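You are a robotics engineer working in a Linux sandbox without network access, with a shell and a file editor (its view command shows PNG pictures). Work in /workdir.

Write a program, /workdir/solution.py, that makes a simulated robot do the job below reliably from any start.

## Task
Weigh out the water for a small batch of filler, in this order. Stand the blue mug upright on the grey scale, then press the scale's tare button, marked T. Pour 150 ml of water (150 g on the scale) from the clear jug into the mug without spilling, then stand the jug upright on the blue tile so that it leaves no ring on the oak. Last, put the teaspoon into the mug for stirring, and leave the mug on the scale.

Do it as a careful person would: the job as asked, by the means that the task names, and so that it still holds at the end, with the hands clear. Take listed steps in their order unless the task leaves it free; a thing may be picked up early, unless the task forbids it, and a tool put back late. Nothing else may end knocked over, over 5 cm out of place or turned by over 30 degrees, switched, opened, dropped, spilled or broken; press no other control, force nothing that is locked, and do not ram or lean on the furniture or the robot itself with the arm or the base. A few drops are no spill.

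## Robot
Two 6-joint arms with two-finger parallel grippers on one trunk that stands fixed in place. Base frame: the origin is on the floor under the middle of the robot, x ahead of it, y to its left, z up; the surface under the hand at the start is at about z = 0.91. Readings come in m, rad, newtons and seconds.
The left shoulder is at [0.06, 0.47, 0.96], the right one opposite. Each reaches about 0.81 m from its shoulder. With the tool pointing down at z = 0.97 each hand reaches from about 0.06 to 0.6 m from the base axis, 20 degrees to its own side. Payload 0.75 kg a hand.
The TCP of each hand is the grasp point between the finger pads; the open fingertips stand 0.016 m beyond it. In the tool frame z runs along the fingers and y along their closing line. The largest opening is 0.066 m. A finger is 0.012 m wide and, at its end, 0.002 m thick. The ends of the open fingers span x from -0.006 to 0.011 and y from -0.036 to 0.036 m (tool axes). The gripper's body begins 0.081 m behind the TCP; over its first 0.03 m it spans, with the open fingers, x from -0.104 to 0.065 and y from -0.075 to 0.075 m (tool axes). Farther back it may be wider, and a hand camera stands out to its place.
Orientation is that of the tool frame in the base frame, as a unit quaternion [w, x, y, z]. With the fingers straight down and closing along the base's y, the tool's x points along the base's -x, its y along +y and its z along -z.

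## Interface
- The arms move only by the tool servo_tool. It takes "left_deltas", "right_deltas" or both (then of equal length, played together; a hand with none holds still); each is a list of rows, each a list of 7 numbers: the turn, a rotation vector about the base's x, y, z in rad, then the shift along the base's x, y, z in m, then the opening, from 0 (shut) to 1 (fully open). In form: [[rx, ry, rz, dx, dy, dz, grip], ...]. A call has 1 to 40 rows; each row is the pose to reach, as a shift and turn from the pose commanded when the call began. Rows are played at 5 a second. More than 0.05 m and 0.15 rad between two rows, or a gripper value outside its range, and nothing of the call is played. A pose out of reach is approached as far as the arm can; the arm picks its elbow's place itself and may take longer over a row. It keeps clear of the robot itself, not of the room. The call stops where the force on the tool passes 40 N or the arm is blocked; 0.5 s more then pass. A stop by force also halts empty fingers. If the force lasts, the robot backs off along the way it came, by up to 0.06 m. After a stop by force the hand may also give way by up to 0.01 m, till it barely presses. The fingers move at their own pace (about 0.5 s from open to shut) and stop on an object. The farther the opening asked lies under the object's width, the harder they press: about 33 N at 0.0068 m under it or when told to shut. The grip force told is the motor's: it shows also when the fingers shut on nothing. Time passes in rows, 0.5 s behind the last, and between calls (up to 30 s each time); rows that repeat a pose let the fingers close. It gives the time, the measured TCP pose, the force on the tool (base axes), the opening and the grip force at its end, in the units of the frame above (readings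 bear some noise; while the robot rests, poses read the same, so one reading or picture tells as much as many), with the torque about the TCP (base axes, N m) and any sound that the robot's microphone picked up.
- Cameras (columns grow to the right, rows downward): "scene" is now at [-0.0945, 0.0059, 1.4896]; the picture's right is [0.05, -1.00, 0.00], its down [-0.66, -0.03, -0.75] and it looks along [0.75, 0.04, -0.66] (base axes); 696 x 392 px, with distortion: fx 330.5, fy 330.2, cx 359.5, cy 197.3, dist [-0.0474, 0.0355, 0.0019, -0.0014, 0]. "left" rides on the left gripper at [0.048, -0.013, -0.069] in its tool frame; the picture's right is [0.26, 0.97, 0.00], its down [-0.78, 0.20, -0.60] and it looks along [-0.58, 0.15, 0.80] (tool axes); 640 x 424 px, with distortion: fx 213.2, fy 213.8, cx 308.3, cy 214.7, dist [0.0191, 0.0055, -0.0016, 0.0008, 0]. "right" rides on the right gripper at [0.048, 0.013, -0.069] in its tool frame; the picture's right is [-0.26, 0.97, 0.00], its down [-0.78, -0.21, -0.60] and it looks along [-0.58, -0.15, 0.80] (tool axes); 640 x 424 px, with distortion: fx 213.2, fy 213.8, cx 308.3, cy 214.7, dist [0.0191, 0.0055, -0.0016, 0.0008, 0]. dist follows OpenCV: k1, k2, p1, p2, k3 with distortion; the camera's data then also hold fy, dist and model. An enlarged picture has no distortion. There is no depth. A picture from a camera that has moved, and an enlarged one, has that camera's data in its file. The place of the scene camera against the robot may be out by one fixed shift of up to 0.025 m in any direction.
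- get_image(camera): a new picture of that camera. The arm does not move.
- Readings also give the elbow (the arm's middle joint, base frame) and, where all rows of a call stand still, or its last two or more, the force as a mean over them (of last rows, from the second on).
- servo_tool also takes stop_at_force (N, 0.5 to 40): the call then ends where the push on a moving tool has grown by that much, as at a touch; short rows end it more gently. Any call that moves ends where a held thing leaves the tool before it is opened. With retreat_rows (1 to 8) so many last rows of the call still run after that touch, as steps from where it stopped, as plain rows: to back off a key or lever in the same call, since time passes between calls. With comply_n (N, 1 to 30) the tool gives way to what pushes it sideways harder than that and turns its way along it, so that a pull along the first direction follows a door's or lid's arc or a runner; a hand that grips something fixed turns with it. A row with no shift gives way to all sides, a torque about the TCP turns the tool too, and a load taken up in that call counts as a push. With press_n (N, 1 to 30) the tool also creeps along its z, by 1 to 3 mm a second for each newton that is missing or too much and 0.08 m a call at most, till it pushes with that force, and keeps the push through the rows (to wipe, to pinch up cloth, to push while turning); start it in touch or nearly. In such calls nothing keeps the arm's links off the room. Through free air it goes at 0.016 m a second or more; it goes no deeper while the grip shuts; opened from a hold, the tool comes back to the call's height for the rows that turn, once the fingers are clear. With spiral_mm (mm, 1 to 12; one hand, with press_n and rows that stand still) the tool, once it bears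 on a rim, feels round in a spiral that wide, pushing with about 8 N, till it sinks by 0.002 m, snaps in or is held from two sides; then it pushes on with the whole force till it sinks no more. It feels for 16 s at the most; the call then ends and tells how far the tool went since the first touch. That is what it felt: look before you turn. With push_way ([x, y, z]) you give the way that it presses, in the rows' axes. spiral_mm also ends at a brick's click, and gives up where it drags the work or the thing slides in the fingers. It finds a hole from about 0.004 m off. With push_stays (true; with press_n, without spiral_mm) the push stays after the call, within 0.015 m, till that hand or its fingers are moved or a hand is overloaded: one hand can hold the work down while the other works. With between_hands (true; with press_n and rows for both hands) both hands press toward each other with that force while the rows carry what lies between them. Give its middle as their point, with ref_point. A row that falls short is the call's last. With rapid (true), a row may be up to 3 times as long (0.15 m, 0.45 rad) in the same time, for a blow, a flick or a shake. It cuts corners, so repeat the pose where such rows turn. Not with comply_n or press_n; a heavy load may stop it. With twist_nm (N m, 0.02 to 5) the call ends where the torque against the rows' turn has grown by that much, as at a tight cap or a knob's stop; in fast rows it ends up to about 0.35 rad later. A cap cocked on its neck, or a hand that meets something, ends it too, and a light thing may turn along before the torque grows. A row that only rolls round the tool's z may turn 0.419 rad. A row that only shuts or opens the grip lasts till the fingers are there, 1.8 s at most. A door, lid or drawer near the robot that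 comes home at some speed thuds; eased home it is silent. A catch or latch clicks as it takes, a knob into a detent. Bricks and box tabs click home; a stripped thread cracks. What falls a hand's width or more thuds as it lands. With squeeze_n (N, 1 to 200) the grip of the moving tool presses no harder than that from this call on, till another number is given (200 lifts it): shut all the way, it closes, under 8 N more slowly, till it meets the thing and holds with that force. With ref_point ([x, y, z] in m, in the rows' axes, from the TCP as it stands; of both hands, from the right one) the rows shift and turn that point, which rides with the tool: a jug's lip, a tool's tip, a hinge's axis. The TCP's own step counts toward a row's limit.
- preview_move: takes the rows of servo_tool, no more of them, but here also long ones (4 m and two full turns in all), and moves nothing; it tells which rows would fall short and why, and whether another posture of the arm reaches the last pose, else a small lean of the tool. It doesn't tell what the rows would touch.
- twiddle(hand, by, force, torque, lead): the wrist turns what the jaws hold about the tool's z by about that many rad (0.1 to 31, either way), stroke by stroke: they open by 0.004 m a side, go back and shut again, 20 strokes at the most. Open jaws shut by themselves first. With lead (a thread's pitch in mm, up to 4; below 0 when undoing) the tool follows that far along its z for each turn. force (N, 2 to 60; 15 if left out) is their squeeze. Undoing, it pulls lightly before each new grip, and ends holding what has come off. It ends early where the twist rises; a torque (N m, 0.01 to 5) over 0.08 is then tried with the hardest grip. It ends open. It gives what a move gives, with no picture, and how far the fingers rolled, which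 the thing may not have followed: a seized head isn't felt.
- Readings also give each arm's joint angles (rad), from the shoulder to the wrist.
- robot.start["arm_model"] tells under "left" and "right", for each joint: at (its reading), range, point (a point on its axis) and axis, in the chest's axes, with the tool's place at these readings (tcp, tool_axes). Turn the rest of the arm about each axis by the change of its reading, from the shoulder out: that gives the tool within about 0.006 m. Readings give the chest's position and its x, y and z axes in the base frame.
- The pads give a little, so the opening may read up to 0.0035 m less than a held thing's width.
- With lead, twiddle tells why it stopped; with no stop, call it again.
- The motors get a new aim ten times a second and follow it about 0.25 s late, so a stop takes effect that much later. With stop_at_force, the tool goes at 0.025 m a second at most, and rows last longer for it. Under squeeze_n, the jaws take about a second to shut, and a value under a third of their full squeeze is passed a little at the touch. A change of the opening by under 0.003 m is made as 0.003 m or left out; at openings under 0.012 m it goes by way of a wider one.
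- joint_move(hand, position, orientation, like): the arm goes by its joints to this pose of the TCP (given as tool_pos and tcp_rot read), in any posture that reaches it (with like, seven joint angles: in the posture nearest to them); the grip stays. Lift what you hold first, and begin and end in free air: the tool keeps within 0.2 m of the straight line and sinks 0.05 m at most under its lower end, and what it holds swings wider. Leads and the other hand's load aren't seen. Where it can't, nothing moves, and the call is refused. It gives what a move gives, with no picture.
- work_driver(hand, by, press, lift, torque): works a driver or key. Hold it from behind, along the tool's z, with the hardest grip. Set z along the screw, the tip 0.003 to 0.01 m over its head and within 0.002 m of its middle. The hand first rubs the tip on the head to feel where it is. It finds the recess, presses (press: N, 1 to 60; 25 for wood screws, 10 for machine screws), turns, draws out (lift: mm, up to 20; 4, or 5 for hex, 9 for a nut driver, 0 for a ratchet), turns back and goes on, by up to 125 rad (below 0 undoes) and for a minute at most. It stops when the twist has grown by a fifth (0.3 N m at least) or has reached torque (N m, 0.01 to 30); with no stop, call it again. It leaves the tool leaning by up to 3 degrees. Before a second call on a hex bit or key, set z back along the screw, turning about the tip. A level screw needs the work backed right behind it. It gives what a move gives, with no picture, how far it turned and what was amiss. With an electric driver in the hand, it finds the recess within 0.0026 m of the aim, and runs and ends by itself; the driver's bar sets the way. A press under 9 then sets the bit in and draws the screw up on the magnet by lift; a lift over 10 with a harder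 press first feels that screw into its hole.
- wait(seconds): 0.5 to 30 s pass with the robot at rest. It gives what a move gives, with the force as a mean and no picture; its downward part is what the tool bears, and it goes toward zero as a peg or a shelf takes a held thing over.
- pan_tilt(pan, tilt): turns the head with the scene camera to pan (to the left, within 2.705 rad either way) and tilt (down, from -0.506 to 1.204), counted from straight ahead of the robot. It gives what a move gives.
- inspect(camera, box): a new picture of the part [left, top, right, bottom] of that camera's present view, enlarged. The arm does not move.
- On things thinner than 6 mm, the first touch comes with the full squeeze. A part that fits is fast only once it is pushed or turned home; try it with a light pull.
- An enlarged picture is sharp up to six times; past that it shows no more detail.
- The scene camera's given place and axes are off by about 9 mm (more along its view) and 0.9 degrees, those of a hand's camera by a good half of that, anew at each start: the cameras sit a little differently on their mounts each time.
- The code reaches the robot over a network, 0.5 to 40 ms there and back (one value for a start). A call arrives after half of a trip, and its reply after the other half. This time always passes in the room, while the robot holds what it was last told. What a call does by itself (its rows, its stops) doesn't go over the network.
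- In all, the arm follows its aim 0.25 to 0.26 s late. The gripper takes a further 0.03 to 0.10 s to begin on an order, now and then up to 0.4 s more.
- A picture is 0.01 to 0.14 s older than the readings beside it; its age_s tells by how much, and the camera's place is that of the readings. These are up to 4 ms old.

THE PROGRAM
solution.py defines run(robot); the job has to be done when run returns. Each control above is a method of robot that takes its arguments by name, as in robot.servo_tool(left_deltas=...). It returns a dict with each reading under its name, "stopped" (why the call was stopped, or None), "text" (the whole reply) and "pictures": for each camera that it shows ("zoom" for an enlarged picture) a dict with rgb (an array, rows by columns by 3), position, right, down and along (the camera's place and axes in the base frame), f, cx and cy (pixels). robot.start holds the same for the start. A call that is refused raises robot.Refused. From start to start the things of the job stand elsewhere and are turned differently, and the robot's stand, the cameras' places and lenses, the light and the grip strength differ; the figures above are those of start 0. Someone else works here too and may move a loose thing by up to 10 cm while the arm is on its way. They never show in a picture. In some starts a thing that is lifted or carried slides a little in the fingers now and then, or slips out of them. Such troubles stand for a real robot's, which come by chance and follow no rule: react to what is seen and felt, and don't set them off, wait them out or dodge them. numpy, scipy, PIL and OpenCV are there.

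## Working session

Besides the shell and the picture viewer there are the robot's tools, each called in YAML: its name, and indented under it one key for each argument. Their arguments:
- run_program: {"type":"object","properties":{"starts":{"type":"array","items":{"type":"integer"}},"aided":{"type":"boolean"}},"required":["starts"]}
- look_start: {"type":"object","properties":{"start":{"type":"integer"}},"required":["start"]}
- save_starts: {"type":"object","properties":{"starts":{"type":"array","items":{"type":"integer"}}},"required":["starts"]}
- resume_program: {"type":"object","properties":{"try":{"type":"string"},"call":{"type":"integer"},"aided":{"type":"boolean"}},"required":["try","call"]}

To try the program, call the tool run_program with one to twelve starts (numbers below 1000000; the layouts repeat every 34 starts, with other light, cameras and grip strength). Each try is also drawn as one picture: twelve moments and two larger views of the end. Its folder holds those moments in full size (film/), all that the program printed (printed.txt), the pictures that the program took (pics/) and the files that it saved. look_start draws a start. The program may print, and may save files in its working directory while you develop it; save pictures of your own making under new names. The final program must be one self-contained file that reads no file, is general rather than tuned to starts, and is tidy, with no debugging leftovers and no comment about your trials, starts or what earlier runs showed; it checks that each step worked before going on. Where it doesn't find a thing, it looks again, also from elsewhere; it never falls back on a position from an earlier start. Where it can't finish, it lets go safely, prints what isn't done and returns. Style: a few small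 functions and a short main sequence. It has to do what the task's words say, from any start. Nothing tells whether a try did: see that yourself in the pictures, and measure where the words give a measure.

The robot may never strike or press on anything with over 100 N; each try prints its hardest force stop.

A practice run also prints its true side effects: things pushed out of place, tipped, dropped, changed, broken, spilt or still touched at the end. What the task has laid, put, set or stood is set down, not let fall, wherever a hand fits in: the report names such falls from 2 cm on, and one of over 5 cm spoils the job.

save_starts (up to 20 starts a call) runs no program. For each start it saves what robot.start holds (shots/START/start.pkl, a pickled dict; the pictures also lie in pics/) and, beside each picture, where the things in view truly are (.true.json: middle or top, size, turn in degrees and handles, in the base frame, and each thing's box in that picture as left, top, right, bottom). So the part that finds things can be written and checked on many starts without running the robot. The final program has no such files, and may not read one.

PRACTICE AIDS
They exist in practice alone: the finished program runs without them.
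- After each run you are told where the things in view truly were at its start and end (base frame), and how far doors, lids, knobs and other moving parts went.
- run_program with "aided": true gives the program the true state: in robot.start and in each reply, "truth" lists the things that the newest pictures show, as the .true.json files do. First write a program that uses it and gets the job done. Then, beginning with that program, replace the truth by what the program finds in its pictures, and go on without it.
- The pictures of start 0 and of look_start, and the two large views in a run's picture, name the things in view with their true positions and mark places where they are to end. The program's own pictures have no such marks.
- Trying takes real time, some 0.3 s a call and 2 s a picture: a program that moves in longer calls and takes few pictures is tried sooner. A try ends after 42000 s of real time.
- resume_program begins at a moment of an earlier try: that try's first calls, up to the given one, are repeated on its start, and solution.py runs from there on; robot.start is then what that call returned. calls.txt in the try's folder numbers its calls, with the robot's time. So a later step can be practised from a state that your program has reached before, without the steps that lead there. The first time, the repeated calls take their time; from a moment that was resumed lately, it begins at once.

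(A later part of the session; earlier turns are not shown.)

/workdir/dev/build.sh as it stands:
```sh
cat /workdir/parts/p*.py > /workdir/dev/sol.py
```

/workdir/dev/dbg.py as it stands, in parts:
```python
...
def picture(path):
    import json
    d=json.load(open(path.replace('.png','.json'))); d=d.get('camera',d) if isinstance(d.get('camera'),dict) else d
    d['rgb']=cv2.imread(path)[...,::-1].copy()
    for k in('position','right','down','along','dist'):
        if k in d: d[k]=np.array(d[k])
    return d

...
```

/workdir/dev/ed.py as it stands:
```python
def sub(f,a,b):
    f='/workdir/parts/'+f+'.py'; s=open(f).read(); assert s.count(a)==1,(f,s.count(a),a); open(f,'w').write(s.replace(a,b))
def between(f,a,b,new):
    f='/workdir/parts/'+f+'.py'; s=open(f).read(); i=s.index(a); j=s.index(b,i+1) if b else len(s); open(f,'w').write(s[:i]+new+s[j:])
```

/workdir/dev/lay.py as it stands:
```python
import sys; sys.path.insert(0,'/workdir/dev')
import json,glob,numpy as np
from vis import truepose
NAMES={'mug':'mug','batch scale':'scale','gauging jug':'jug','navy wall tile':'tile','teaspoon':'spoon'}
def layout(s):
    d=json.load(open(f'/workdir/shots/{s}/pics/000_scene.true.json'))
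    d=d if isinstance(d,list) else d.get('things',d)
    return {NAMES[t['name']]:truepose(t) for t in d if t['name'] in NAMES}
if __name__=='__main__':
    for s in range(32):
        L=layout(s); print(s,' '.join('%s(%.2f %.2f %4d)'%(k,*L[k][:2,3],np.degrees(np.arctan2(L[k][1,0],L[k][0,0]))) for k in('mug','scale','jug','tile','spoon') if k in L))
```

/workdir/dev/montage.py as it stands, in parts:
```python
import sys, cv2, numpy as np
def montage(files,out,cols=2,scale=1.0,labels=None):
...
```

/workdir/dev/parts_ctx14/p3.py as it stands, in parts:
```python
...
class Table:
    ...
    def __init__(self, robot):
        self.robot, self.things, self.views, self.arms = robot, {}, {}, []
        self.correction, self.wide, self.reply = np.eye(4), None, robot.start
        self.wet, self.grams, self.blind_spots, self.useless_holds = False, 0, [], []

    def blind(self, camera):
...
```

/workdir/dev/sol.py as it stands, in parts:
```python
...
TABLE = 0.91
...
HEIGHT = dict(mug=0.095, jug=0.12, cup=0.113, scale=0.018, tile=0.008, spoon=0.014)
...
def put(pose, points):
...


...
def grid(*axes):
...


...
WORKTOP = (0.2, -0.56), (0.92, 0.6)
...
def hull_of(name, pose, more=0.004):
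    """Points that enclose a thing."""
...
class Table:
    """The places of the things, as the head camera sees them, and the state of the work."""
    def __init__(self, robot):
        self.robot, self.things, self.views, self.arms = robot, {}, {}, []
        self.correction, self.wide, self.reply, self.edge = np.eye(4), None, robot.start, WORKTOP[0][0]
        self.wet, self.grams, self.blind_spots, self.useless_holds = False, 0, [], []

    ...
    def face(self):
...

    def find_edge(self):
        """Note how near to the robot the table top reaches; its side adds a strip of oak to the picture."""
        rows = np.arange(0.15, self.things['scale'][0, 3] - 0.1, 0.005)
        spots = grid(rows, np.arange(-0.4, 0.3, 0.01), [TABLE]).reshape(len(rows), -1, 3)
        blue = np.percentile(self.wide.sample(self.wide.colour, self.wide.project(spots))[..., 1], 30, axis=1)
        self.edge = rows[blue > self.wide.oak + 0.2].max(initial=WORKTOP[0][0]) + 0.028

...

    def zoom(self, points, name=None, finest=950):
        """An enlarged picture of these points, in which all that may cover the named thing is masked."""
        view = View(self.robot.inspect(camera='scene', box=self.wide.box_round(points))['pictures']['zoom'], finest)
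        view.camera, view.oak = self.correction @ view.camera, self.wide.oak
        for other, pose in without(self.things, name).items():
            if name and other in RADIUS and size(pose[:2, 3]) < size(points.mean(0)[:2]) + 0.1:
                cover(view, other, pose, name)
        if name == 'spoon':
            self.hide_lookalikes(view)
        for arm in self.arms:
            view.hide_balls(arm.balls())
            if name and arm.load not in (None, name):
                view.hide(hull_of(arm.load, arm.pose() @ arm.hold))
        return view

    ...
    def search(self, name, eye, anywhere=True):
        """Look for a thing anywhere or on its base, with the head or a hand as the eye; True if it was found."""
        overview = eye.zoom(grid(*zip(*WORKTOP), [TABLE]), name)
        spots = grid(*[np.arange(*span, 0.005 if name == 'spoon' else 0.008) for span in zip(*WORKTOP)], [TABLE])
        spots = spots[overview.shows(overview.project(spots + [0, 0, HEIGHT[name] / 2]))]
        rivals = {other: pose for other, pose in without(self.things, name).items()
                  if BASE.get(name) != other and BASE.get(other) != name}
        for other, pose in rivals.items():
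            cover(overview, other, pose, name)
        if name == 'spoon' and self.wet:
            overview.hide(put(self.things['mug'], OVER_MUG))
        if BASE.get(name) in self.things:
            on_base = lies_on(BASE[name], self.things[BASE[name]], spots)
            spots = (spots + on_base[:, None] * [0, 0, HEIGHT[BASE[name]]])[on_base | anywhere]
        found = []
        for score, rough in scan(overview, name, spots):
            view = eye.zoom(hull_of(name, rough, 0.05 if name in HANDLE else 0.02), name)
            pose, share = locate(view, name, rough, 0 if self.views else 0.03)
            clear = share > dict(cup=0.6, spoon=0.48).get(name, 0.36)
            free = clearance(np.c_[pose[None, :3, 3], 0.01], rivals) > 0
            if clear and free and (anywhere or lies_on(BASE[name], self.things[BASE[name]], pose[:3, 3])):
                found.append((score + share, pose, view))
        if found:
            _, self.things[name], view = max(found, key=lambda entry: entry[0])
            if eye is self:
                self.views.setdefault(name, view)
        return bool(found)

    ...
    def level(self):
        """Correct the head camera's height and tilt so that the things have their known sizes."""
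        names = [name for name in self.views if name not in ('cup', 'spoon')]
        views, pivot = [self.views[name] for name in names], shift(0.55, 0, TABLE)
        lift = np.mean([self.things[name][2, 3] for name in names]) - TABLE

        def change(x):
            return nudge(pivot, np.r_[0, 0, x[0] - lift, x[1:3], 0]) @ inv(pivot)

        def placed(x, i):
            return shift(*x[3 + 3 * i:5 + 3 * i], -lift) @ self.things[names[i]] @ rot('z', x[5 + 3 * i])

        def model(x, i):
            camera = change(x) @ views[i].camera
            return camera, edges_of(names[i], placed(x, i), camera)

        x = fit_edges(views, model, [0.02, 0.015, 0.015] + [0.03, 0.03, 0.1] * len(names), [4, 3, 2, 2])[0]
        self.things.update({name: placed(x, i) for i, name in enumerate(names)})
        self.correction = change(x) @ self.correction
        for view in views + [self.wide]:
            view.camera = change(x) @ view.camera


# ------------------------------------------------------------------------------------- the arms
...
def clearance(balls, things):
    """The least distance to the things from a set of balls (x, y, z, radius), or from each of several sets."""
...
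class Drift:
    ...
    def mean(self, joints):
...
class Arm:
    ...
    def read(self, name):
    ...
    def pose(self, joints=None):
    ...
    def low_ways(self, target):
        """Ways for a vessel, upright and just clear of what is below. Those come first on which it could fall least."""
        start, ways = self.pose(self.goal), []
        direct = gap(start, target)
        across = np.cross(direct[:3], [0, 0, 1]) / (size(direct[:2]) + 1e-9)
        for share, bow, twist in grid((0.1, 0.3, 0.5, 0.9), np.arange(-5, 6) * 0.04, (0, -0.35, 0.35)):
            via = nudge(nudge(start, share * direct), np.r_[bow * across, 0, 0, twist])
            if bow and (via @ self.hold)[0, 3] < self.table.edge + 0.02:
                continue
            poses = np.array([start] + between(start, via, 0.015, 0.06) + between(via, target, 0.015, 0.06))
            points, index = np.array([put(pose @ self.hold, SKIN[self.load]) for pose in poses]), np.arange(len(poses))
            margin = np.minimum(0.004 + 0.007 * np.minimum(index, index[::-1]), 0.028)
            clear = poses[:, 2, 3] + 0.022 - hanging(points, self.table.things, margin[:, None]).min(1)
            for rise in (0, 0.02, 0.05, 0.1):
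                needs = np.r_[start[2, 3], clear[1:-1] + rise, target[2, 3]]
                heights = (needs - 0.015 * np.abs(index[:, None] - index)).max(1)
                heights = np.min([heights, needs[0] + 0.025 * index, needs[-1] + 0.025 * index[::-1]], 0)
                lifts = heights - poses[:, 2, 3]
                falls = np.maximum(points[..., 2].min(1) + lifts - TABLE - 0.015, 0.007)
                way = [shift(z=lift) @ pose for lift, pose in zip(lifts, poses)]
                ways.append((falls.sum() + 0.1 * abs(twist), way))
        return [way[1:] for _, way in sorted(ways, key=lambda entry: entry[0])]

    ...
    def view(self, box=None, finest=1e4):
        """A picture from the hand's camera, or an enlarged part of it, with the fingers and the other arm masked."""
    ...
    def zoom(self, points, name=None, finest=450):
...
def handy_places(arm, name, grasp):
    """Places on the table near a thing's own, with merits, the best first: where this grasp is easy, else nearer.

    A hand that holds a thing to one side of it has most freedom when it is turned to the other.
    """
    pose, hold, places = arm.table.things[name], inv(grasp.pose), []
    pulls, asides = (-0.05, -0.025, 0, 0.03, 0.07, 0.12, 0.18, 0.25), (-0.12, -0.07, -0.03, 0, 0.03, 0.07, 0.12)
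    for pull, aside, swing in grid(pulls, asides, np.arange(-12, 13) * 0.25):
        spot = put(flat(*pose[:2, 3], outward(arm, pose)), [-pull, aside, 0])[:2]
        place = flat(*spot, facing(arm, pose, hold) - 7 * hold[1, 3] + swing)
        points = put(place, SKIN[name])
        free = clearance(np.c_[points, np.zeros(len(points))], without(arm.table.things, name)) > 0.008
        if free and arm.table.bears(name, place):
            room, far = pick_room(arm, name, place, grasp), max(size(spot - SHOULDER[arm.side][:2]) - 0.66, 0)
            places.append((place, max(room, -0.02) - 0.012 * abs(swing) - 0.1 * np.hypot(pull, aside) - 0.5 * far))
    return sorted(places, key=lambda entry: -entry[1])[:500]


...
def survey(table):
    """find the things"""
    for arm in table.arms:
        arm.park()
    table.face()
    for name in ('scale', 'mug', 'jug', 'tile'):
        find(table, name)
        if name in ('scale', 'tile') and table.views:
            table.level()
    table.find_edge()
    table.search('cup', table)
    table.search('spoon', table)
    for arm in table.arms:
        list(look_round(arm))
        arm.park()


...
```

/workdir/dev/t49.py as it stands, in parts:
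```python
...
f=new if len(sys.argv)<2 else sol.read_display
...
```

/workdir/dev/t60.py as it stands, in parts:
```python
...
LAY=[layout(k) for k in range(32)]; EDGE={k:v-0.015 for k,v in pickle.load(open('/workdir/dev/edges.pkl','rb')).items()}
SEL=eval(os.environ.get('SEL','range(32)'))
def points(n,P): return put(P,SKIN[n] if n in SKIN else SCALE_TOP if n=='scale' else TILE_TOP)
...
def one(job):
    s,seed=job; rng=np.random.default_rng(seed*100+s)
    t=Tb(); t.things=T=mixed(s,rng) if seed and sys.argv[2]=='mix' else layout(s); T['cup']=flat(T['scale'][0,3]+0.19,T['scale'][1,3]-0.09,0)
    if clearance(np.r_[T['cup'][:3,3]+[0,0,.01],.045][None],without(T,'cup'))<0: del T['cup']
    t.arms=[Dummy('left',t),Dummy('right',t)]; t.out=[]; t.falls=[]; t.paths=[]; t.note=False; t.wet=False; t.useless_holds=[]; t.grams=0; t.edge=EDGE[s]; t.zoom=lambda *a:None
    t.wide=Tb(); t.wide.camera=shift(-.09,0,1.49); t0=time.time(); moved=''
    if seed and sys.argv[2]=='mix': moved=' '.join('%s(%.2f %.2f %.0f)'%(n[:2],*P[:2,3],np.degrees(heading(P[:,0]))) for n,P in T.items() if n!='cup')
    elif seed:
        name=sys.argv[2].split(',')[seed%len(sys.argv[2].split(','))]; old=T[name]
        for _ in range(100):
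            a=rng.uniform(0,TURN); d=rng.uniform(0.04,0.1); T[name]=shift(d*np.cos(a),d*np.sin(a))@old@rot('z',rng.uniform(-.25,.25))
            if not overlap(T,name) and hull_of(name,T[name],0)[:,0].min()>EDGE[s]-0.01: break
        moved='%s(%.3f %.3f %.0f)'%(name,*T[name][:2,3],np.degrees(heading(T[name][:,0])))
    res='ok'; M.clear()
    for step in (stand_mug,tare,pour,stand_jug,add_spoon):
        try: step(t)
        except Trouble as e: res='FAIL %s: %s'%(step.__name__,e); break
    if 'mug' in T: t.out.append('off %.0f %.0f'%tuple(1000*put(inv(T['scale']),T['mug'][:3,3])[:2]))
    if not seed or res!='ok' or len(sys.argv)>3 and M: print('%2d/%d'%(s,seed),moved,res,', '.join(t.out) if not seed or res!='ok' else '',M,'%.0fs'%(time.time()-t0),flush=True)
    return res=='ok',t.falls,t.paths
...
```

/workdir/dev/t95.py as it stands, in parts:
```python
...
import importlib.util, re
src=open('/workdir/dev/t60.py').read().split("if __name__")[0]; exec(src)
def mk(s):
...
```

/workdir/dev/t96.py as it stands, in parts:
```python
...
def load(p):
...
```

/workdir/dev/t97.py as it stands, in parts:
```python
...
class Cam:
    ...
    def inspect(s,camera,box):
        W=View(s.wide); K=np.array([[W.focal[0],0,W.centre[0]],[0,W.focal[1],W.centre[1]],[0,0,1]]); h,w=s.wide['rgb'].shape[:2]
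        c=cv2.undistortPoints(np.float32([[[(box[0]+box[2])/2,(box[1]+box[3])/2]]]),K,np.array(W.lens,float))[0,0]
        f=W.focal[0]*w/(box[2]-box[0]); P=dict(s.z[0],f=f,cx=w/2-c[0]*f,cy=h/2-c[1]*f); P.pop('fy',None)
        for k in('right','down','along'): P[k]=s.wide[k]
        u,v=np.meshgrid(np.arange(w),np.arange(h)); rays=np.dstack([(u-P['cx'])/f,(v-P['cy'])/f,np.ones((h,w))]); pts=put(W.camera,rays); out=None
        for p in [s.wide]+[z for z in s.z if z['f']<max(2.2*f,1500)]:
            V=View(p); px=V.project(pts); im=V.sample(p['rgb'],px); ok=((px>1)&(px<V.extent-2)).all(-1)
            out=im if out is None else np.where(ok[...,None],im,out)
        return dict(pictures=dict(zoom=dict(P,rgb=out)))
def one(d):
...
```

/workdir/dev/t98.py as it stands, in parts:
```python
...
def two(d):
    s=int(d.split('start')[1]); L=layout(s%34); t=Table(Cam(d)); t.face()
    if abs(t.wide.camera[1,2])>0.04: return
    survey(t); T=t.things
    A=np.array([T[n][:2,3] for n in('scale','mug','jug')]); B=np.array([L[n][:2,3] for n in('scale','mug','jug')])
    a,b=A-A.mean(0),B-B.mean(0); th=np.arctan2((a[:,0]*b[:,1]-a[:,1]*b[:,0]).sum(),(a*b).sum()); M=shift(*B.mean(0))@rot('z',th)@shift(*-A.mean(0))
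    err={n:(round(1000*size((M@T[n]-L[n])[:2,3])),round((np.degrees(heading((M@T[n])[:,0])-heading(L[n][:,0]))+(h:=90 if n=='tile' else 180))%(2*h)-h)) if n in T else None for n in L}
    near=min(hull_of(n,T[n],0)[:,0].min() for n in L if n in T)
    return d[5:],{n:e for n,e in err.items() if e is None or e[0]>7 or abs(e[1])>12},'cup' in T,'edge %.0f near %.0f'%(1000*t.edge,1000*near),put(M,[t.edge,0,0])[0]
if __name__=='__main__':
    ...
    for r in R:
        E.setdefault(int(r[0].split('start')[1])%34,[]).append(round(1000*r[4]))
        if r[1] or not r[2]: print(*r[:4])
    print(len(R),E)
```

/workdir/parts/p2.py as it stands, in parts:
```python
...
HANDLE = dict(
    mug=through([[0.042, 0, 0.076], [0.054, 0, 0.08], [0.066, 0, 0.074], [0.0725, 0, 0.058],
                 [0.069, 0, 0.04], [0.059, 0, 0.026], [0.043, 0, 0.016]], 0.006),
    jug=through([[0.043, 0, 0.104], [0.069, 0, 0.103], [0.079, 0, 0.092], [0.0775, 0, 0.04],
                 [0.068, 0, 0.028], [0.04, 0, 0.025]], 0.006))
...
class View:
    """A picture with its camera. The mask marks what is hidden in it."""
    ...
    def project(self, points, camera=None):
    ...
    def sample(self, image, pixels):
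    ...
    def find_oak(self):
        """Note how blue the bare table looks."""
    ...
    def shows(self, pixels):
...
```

```bash
cd /workdir; python - <<'E'
s=open('dev/t97.py').read()
a=s.index("        for p in [s.wide]+"); b=s.index("        return dict(pictures=dict(zoom")
s=s[:a]+'''        parts=[]
        for p in [s.wide]+s.z:
            V=View(p); px=V.project(pts); ok=((px>1)&(px<V.extent-2)).all(-1)
            parts.append((min(ok[h//8:-h//8,w//8:-w//8].mean(),0.97)*min(p['f']/f,1)**0.3 if p is not s.wide else -1,V.sample(p['rgb'],px),ok))
        parts.sort(key=lambda e:-e[0]); _,out,have=parts[0]
        for _,im,ok in parts[1:]:
            both=ok&have; gain=(out[both].mean(0)+1)/(im[both].mean(0)+1) if both.sum()>500 else 1
            out=np.where((ok&~have)[...,None],np.clip(im*gain,0,255).astype('uint8'),out); have=have|ok
'''+s[b:]
open('dev/t97.py','w').write(s)
E
OMP_NUM_THREADS=1 python dev/t98.py "s in (13,115,19,121,31,53,87,155,47,81,149)"; for r in 053_start13 054_start115; do grep -m3 "search spoon\|locate spoon" runs/$r/log.txt; done
```

```text
054_start115 {'spoon': (751, -121)} True edge 243 near 311
057_start149 {'spoon': None} True edge 263 near 472
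054_start19 {'jug': (0, 48)} True edge 228 near 287
048_start87 {'jug': (0, -30)} True edge 248 near 310
055_start121 {'jug': (0, 46)} True edge 273 near 334
060_start31 {'mug': (2, 39), 'spoon': None} True edge 298 near 430
11 {13: [242, 242, 242, 241, 238], 19: [241, 245, 243, 242, 246], 31: [290]}
   -- locate spoon (387 -173 910 y112 t0) 0.83
   -- locate spoon (728 -345 910 y-5 t0) 0.29
   -- search spoon (387 -173 910 y112 t0)
   -- locate spoon (387 -171 910 y112 t0) 0.77
   -- locate spoon (735 -348 910 y-11 t0) 0.18
   -- search spoon (387 -171 910 y112 t0)
```

```bash
cd /workdir; cat > /tmp/v.py <<'E'
import sys; sys.path.insert(0,'/workdir/dev'); sys.argv=['x']
from t97 import *
def two(d):
    c=Cam(d); t=Table(c); t.face(); survey(t); t.things.pop('spoon',None); out=[d[5:],'f new %.0f rec %.0f'%(t.zoom(grid(*zip(*WORKTOP),[TABLE])).focal[0],c.z[0]['f'])]
    sc,lo=sol.scan,sol.locate
    def scan(v,n,sp):
        r=sc(v,n,sp); out.append('scan '+' '.join('%.2f(%.0f %.0f)'%(x[0],*1000*x[1][:2,3]) for x in r)); return r
    def locate(v,n,*a):
        r=lo(v,n,*a); out.append('(%.0f %.0f) %.2f'%(*1000*r[0][:2,3],r[1])); return r
    sol.scan,sol.locate=scan,locate
    t.search('spoon',t); t.things.pop('spoon',None); ins=c.inspect; out.append('\n    recorded:')
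    c.inspect=lambda camera,box: dict(pictures=dict(zoom=c.z[0])) if box[2]-box[0]>400 else ins(camera,box)
    t.search('spoon',t); sol.scan,sol.locate=sc,lo; return out
from multiprocessing import Pool
for o in Pool(2).map(two,['runs/'+d for d in('054_start115','057_start149','060_start31','063_start19','063_start1','063_start26')],1): print(*o)
E
OMP_NUM_THREADS=1 python /tmp/v.py
```

```text
054_start115 f new 362 rec 342 scan 0.60(697 584) 0.59(408 583) 0.57(302 584) (755 579) 0.30 (383 582) 0.51 (312 581) 0.48 
    recorded: scan 0.63(593 578) 0.61(383 -167) 0.59(257 623) (612 579) 0.23 (387 -171) 0.75 (313 602) 0.22
057_start149 f new 364 rec 345 scan 0.61(607 574) 0.57(373 573) 0.57(302 574) (618 571) 0.44 (385 572) 0.41 (296 569) 0.44 
    recorded: scan 0.68(408 -177) 0.62(607 574) 0.60(307 574) (411 -185) 0.77 (618 571) 0.44 (298 569) 0.34
060_start31 f new 368 rec 350 scan 0.60(618 593) 0.57(533 595) 0.56(677 599) (631 594) 0.38 (541 593) 0.44 (631 593) 0.38 
    recorded: scan 0.60(613 593) 0.58(538 595) 0.58(677 599) (631 594) 0.39 (541 593) 0.39 (631 593) 0.38
063_start19 f new 372 rec 362 scan 0.55(312 -373) (313 -374) 0.73 
    recorded: scan 0.57(311 -377) 0.43(212 -608) 0.42(638 -298) (314 -373) 0.56 (191 -576) 0.17 (574 -290) 0.03
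063_start1 f new 370 rec 361 scan 0.48(461 -245) 0.41(808 -421) 0.38(743 -401) (467 -244) 0.52 (849 -436) 0.20 (732 -398) 0.30 
    recorded: scan 0.54(461 -245) 0.41(808 -421) 0.41(222 -608) (467 -244) 0.52 (849 -436) 0.20 (229 -576) 0.41
063_start26 f new 366 rec 357 scan 0.66(449 27) 0.52(361 -102) 0.49(361 -507) (453 26) 0.45 (357 -109) 0.30 (358 -497) 0.45 
    recorded: scan 0.65(449 27) 0.58(361 -112) 0.55(362 -108) (453 26) 0.45 (356 -139) 0.33 (357 -108) 0.28
```

```bash
cd /workdir; python - <<'E'
import sys; sys.path.insert(0,'dev')
from ed import *
sub('p3',"self.correction, self.wide, self.reply, self.edge = np.eye(4), None, robot.start, WORKTOP[0][0]\n","self.correction, self.wide, self.reply = np.eye(4), None, robot.start\n        self.front, self.left = WORKTOP[0][0], WORKTOP[1][1]\n")
between('p3',"    def find_edge(self):","    def zoom(",'''    def find_edges(self):
        """Note where the oak ends in front and on the left; the table's front adds a strip of it to the picture."""
        def bare(spots):
            blue = self.wide.sample(self.wide.colour, self.wide.project(spots))[..., 1]
            return np.percentile(blue, 25, axis=1) > self.wide.oak + 0.2

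        x, y = self.things['scale'][:2, 3]
        rows, columns = np.arange(0.15, x - 0.1, 0.005), np.arange(y + 0.2, 0.7, 0.005)
        spots = grid(rows, np.arange(-0.4, 0.3, 0.01), [TABLE]).reshape(len(rows), -1, 3)
        self.front = rows[bare(spots)].max(initial=0.15) + 0.028
        spots = grid(np.arange(self.front, 0.95, 0.01), columns, [TABLE]).reshape(-1, len(columns), 3)
        self.left = columns[bare(spots.swapaxes(0, 1))].min(initial=0.7)

    def bears(self, points, inset):
        """Which points lie over the table, at least this far from its edges."""
        return (points[..., 0] > self.front + inset) & (points[..., 1] < self.left - inset)

''')
sub('p3',"def bare(spots):","def floor(spots):"); sub('p3',"rows[bare(spots)]","rows[floor(spots)]"); sub('p3',"columns[bare(spots","columns[floor(spots")
sub('p3',"        spots = spots[overview.shows(overview.project(spots + [0, 0, HEIGHT[name] / 2]))]","        spots = spots[self.bears(spots, 0.015) & overview.shows(overview.project(spots + [0, 0, HEIGHT[name] / 2]))]")
sub('p3',"free = clearance(np.c_[pose[None, :3, 3], 0.01], rivals) > 0","free = clearance(np.c_[pose[None, :3, 3], 0.01], rivals) > 0 and self.bears(pose[:3, 3], 0.01)")
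sub('p3',"            view.camera = change(x) @ view.camera\n","            view.camera = change(x) @ view.camera\n        self.find_edges()\n")
sub('p7',"    table.find_edge()\n","")
sub('p5',"if bow and (via @ self.hold)[0, 3] < self.table.edge + 0.02:","if bow and not self.table.bears((via @ self.hold)[:3, 3], 0.02):")
sub('p6',"arm.table.bears(name, place):","arm.table.bears(hull_of(name, place, 0), 0.012).all():")
s=open('dev/t60.py').read()
s=s.replace("t.edge=EDGE[s];","t.edge=t.front=EDGE[s]; t.left=max(LEFT.get(s,0.5),max(P[1,3] for P in T.values())+0.06);").replace("SEL=eval","LEFT=pickle.load(open('/workdir/dev/lefts.pkl','rb'))\nSEL=eval")
open('dev/t60.py','w').write(s)
s=open('dev/t98.py').read()
s=s.replace("'edge %.0f near %.0f'%(1000*t.edge,1000*near),put(M,[t.edge,0,0])[0]","'edge %.0f near %.0f'%(1000*t.front,1000*near),put(M,[t.front,0,0])[0],put(M,[0.6,t.left,0])[1]")
s=s.replace("append(round(1000*r[4]))","append((round(1000*r[4]),round(1000*r[5])))").replace("    print(len(R),E)","    print(len(R),'; '.join('%d: %d-%d %d-%d'%(k,*np.c_[np.min(v,0),np.max(v,0)].ravel()) for k,v in E.items()))\n    if len(E)==32: pickle.dump({k:np.median(v,0)[1]/1000 for k,v in E.items()},open('dev/lefts.pkl','wb'))")
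s=s.replace("if e is None or e[0]>7 or abs(e[1])>12","if e is None or e[0]>7 or abs(e[1])>(60 if n in HANDLE else 8)")
open('dev/t98.py','w').write(s)
E
sh dev/build.sh; python dev/lint.py; time OMP_NUM_THREADS=1 python dev/t98.py "True"
```

```text
unused ['_', '__init__']
undefined []
zoom unused locals {'name'}
1818 lines; longest 120 over 120: 0
Still running in the background as job /tmp/bash_jobs.1000/c3c5a7d1bf5d (pid 23512).
```

```bash
cat /tmp/bash_jobs.1000/c3c5a7d1bf5d/stdout | tail -20; tail -25 /tmp/bash_jobs.1000/c3c5a7d1bf5d/stderr
```

```text
unused ['_', '__init__']
undefined []
zoom unused locals {'name'}
1818 lines; longest 120 over 120: 0
    ~~~~~~^^^
  File "/workdir/dev/sol.py", line 1618, in survey
    find(table, name)
    ~~~~^^^^^^^^^^^^^
  File "/workdir/dev/sol.py", line 1435, in find
    raise Trouble(f'the {name} was not found')
sol.Trouble: the jug was not found
"""

The above exception was the direct cause of the following exception:

Traceback (most recent call last):
  File "/workdir/dev/t98.py", line 17, in <module>
    R=[r for r in Pool(2).map(two,sel,1) if r]; E={}
                  ~~~~~~~~~~~^^^^^^^^^^^
sol.Trouble: the jug was not found

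real	10m36.537s
user	20m5.082s
sys	0m35.042s
```

```bash
cd /workdir; python - <<'E'
s=open('dev/t97.py').read()
a=s.index("        parts=[]\n"); b=s.index("        return dict(pictures=dict(zoom")
s=s[:a]+'''        parts=[]; s.V=getattr(s,'V',None) or [View(p) for p in [s.wide]+s.z]; out=None
        for p,V in zip([s.wide]+s.z,s.V):
            px=V.project(pts[h//8:-h//8:12,w//8:-w//8:12]); ok=((px>1)&(px<V.extent-2)).all(-1)
            if ok.any(): parts.append((min(ok.mean(),0.97)*min(p['f']/f,1)**0.3 if p is not s.wide else -1,p,V))
        for _,p,V in sorted(parts,key=lambda e:-e[0]):
            px=V.project(pts); ok=((px>1)&(px<V.extent-2)).all(-1); im=cv2.remap(p['rgb'],np.float32(px),None,cv2.INTER_CUBIC,borderMode=cv2.BORDER_REPLICATE)
            if out is None: out,have=im,ok
            else:
                both=ok&have; gain=(out[both].mean(0)+1)/(im[both].mean(0)+1) if both.sum()>500 else 1
                out=np.where((ok&~have)[...,None],np.clip(im*gain,0,255).astype('uint8'),out); have=have|ok
            if have.mean()>0.97: break
'''+s[b:]
open('dev/t97.py','w').write(s)
s=open('dev/t98.py').read()
s=s.replace("    survey(t); T=t.things\n","    try: survey(t)\n    except Trouble as e: print(d,e,t.front,t.left,flush=True); return\n    T=t.things\n")
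open('dev/t98.py','w').write(s)
E
time OMP_NUM_THREADS=1 python dev/t98.py "True"
```

```text
055_start140 {} False edge 238 near 404
057_start177 {'spoon': None} True edge 243 near 347
057_start178 {'scale': (14, -180), 'jug': (8, -2), 'spoon': (9, 0)} True edge 348 near 376
036_start45 {'jug': (2, 129)} True edge 283 near 284
039_start84 {'spoon': None} True edge 243 near 394
055_start118 {'spoon': (1012, 116)} True edge 253 near 398
036_start51 {'scale': (12, 180), 'jug': (8, 0), 'spoon': (9, 0)} True edge 258 near 428
060_start22 {'mug': (2, -175)} True edge 238 near 314
121 0: 240-246 475-693; 1: 240-242 477-726; 2: 238-245 571-700; 3: 287-290 694-727; 4: 238-244 578-713; 5: 286-293 527-703; 6: 246-253 676-703; 7: 241-247 475-695; 8: 323-340 676-695; 9: 238-245 576-704; 10: 242-244 576-582; 11: 286-292 629-695; 12: 286-294 680-715; 13: 238-242 372-709; 14: 241-246 527-703; 15: 242-245 478-711; 16: 242-246 574-709; 17: 234-244 475-688; 18: 334-337 684-700; 19: 241-246 528-721; 20: 238-238 715-715; 21: 237-237 674-674; 22: 238-238 706-706; 23: 289-289 530-530; 24: 291-291 574-574; 25: 240-240 576-576; 26: 383-383 628-628; 27: 288-288 694-694; 28: 245-245 711-711; 29: 247-247 712-712; 30: 244-244 690-690; 31: 290-290 435-435
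real	5m34.528s
user	10m51.758s
sys	0m6.830s
```

```bash
cd /workdir; cat > /tmp/v.py <<'E'
import sys; sys.path.insert(0,'/workdir/dev'); sys.argv=['x']
from t97 import *
ims=[]
for d in('054_start115','057_start149','053_start13','055_start118','060_start20','060_start22','060_start27','060_start28','060_start31','063_start2','063_start19','063_start1'):
    v=View(Cam('runs/'+d).wide); v.find_oak(); xs,ys=np.arange(1.05,0.15,-0.005),np.arange(0.8,0.0,-0.005)
    px=v.project(grid(xs,ys,[TABLE]).reshape(len(xs),-1,3)); b=v.sample(v.colour,px)[...,1]-v.oak
    im=np.hstack([np.uint8(255*(v.sample(v.rgb,px)[...,::-1]/255)**0.7),cv2.applyColorMap(np.uint8(np.clip((b+0.4)/1.2,0,1)*255),cv2.COLORMAP_TURBO)])
    cv2.imwrite('/tmp/l_%s.png'%d,im)
E
python /tmp/v.py; python dev/montage.py /tmp/m.png 4 1.2 /tmp/l_0*.png
```

```text
(no output)
```

View /tmp/m.png

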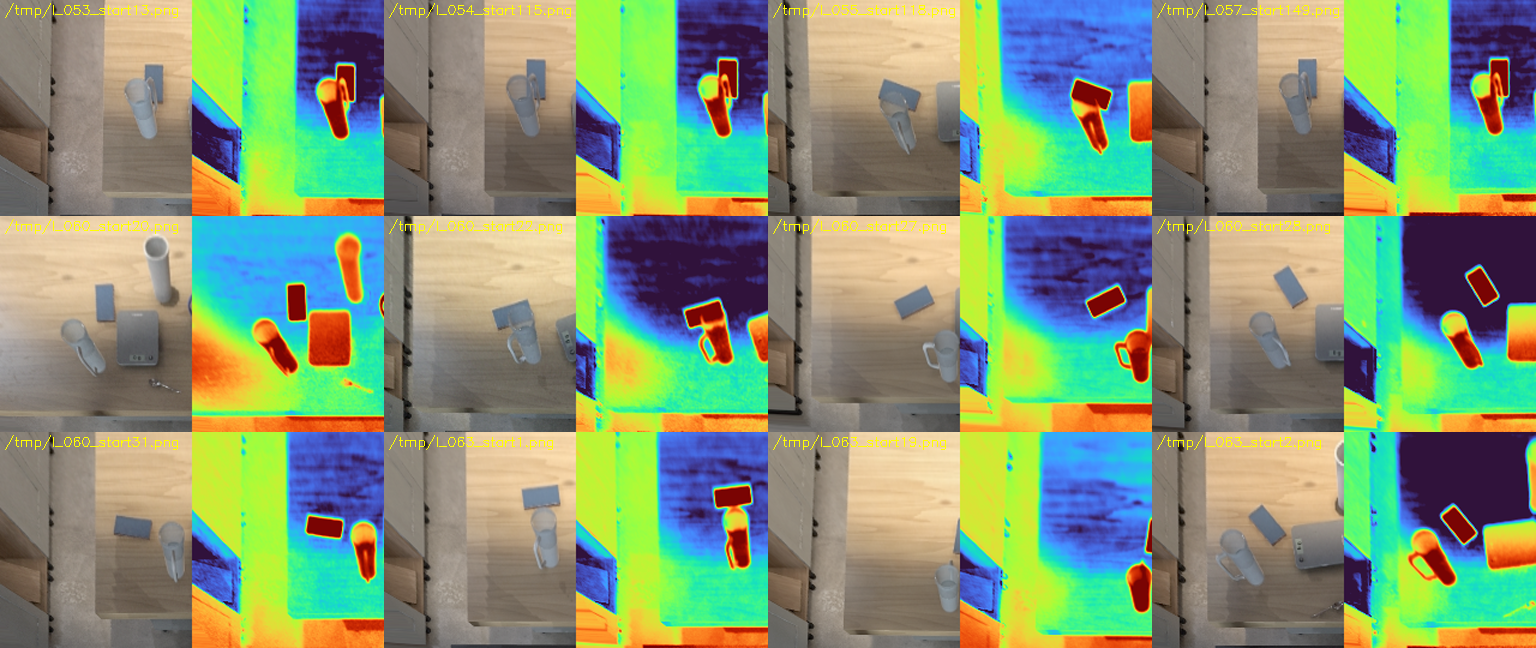

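```bash
cd /workdir; python - <<'E'
import sys; sys.path.insert(0,'dev')
from ed import *
between('p3',"    def find_edges(self):","    def bears(",'''    def find_edges(self):
        """Note where the oak gives way to grey in front, where the table's side shows too, and on the left."""
        def blueness(xs, ys):
            spots = grid(xs, ys, [TABLE]).reshape(len(xs), -1, 3)
            return self.wide.sample(self.wide.colour, self.wide.project(spots))[..., 1] - self.wide.oak

        x, y = self.things['scale'][:2, 3]
        xs, ys = np.arange(0.15, x - 0.1, 0.005), np.arange(y + 0.15, 0.7, 0.005)
        grey = np.percentile(blueness(xs, np.arange(-0.4, 0.3, 0.01)), 25, axis=1) > 0.2
        self.front = xs[grey].max(initial=0.15) + 0.028
        xs = self.front + np.arange(0.35, 0.8, 0.01)
        steps = np.percentile(blueness(xs, ys + 0.008) - blueness(xs, ys - 0.008), 25, axis=0)
        self.left = ys[steps.argmax()] if steps.max() > 0.1 else ys[-1]

''')
E
sh dev/build.sh; python dev/lint.py; cat > /tmp/v.py <<'E'
import sys; sys.path.insert(0,'/workdir/dev'); sys.argv=['x']
from t97 import *
import inspect as I
ds={int(d.split('start')[1]):d for d in sorted(glob.glob('runs/0[2-9]*_start*')) if glob.glob(d+'/pics/00[1-9]_scene.png')}
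E={}; pc=np.percentile; S=[]
def perc(a,q,axis):
    r=pc(a,q,axis=axis)
    if axis==0: S.append(r)
    return r
np.percentile=perc
for s,d in ds.items():
    t=Table.__new__(Table); t.wide=View(dbg.picture(sorted(glob.glob(d+'/pics/00[1-9]_scene.png'))[0])); t.wide.find_oak(); t.things=layout(s%34)
    if abs(t.wide.camera[1,2])>0.04: continue
    t.find_edges(); r=S[-1]; k=r.argmax(); E.setdefault(s%34,[]).append((1000*t.left,r.max(),r[:max(k-6,1)].max() if r.max()>0.1 else r.max()))
for k in sorted(E):
    v=np.array(E[k]); print('%d: %.0f-%.0f step %.2f-%.2f other %.2f'%(k,v[:,0].min(),v[:,0].max(),v[:,1].min(),v[:,1].max(),v[:,2].max()),end=' | ')
E
OMP_NUM_THREADS=1 python /tmp/v.py
```

```text
unused ['_', '__init__']
undefined []
zoom unused locals {'name'}
1819 lines; longest 120 over 120: 0
0: 460-515 step 0.23-0.35 other 0.00 | 1: 437-507 step 0.20-0.34 other 0.02 | 2: 546-611 step 0.17-0.30 other 0.01 | 3: 696-696 step 0.01-0.05 other 0.05 | 4: 539-614 step 0.18-0.29 other 0.01 | 5: 491-536 step 0.18-0.32 other 0.01 | 6: 645-695 step 0.07-0.30 other 0.09 | 7: 454-484 step 0.24-0.36 other 0.01 | 8: 651-696 step 0.04-0.25 other 0.04 | 9: 560-595 step 0.24-0.28 other 0.01 | 10: 547-587 step 0.22-0.29 other 0.01 | 11: 603-648 step 0.16-0.26 other 0.01 | 12: 698-698 step -0.00-0.01 other 0.01 | 13: 362-387 step 0.31-0.36 other 0.00 | 14: 501-546 step 0.24-0.29 other 0.01 | 15: 445-485 step 0.27-0.34 other 0.01 | 16: 554-634 step 0.19-0.28 other 0.01 | 17: 445-500 step 0.25-0.35 other 0.00 | 18: 697-697 step 0.00-0.01 other 0.01 | 19: 472-527 step 0.22-0.31 other 0.01 | 20: 698-698 step 0.00-0.00 other 0.00 | 21: 699-699 step 0.12-0.12 other 0.01 | 22: 698-698 step 0.10-0.10 other 0.10 | 23: 540-540 step 0.23-0.23 other 0.00 | 24: 564-564 step 0.23-0.23 other 0.00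 | 25: 576-576 step 0.26-0.26 other 0.00 | 26: 658-658 step 0.20-0.20 other 0.01 | 27: 625-625 step 0.22-0.22 other 0.01 | 28: 561-561 step 0.22-0.22 other 0.01 | 29: 560-560 step 0.16-0.16 other -0.00 | 30: 698-698 step 0.12-0.12 other 0.02 | 31: 404-404 step 0.31-0.31 other 0.00 | 
```

```bash
cd /workdir; python - <<'E'
s=open('dev/t97.py').read()
s=s.replace("        for _,p,V in sorted(parts,key=lambda e:-e[0]):\n","        q,p,_=max(parts,key=lambda e:e[0]-0.1*abs(np.log(e[1]['f']/f)))\n        if q>0.93 and abs(np.log(p['f']/f))<0.2: return dict(pictures=dict(zoom=p))\n        for _,p,V in sorted(parts,key=lambda e:-e[0]):\n")
open('dev/t97.py','w').write(s)
E
time OMP_NUM_THREADS=1 python dev/t98.py "True"
```

```text
055_start140 {} False edge 238 near 404
057_start178 {'scale': (14, -180), 'jug': (8, -2), 'spoon': (9, 0)} True edge 348 near 376
036_start45 {'jug': (2, 129)} True edge 283 near 284
054_start113 {'jug': (1, 135)} True edge 293 near 294
039_start84 {'spoon': None} True edge 243 near 394
036_start51 {'scale': (12, 180), 'jug': (8, 0), 'spoon': (9, 0)} True edge 258 near 428
056_start153 {'spoon': None} True edge 233 near 407
055_start121 {'scale': (14, 180), 'jug': (8, 47), 'spoon': (8, 0)} True edge 263 near 328
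060_start22 {'mug': (2, -175)} True edge 238 near 319
121 0: 240-246 470-475; 1: 241-243 467-479; 2: 238-245 570-576; 3: 287-290 691-722; 4: 238-244 573-574; 5: 286-293 521-533; 6: 246-253 665-696; 7: 241-247 470-475; 8: 323-339 671-685; 9: 238-245 571-576; 10: 242-244 567-577; 11: 286-293 619-629; 12: 287-294 677-713; 13: 238-242 367-372; 14: 241-246 522-527; 15: 242-244 466-476; 16: 242-246 570-579; 17: 234-244 470-475; 18: 334-337 682-697; 19: 236-246 518-528; 20: 238-238 713-713; 21: 237-237 669-669; 22: 238-238 705-705; 23: 289-289 525-525; 24: 291-291 579-579; 25: 240-240 576-576; 26: 383-383 628-628; 27: 288-288 625-625; 28: 245-245 570-570; 29: 248-248 685-685; 30: 244-244 683-683; 31: 290-290 420-420
real	2m9.097s
user	4m8.786s
sys	0m4.839s
```

```bash
cd /workdir && ls && ls dev | head -150 && wc -l dev/sol.py solution.py && ls runs | tail -20
```

```text
dev
parts
pics
runs
shots
solution.py
start0
Z3.pkl
__pycache__
build.sh
cases
corr.pkl
dbg.py
displays.pkl
ed.py
edges.pkl
exp_pour.py
fake.py
hand.py
kin.py
lay.py
lefts.pkl
lint.py
lock
looks.pkl
m1.png
m2.png
maps.pkl
models.py
montage.py
o_086_zoom.png
o_107_zoom.png
o_112_right.png
o_120_right.png
old12
parts_ctx10
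parts_ctx11
parts_ctx12
parts_ctx13
parts_ctx14
parts_ctx8
parts_loop1
parts_low
plot.py
pp.py
replay.py
sol.py
sol_v037.py
sol_v057.py
sol_v060.py
spoons.pkl
t1.py
t10.py
t11.py
t12.py
t13.py
t14.py
t15.py
t16.py
t17.py
t18.py
t19.py
t2.py
t20.py
t21.py
t22.py
t23.py
t24.py
t25.py
t26.py
t27.py
t28.py
t29.py
t3.py
t30.py
t31.py
t32.py
t33.py
t34.py
t35.py
t36.py
t37.py
t38.py
t4.py
t40.py
t41.py
t42.py
t43.py
t44.py
t45.py
t46.py
t47.py
t48.py
t49.py
t5.py
t50.py
t51.py
t52.py
t53.py
t54.py
t55.py
t56.py
t57.py
t58.py
t59.py
t6.py
t60.py
t61.py
t62.py
t63.py
t64.py
t65.py
t66.py
t67.py
t68.py
t69.py
t7.py
t70.py
t71.py
t72.py
t73.py
t74.py
t75.py
t76.py
t77.py
t78.py
t79.py
t8.py
t80.py
t81.py
t82.py
t83.py
t84.py
t85.py
t86.py
t87.py
t88.py
t89.py
t9.py
t90.py
t91.py
t92.py
t93.py
t94.py
t95.py
t96.py
t97.py
t98.py
test_dry.py
test_fric.py
test_full.py
test_mug.py
test_pour.py
test_resume.py
test_stair.py
test_track.py
vis.py
  1818 dev/sol.py
  1776 solution.py
  3594 total
060_start26
060_start27
060_start28
060_start29
060_start30
060_start31
062_start23
062_start26
063_start1
063_start15
063_start19
063_start2
063_start20
063_start21
063_start22
063_start23
063_start24
063_start26
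063_start29
063_start6
```

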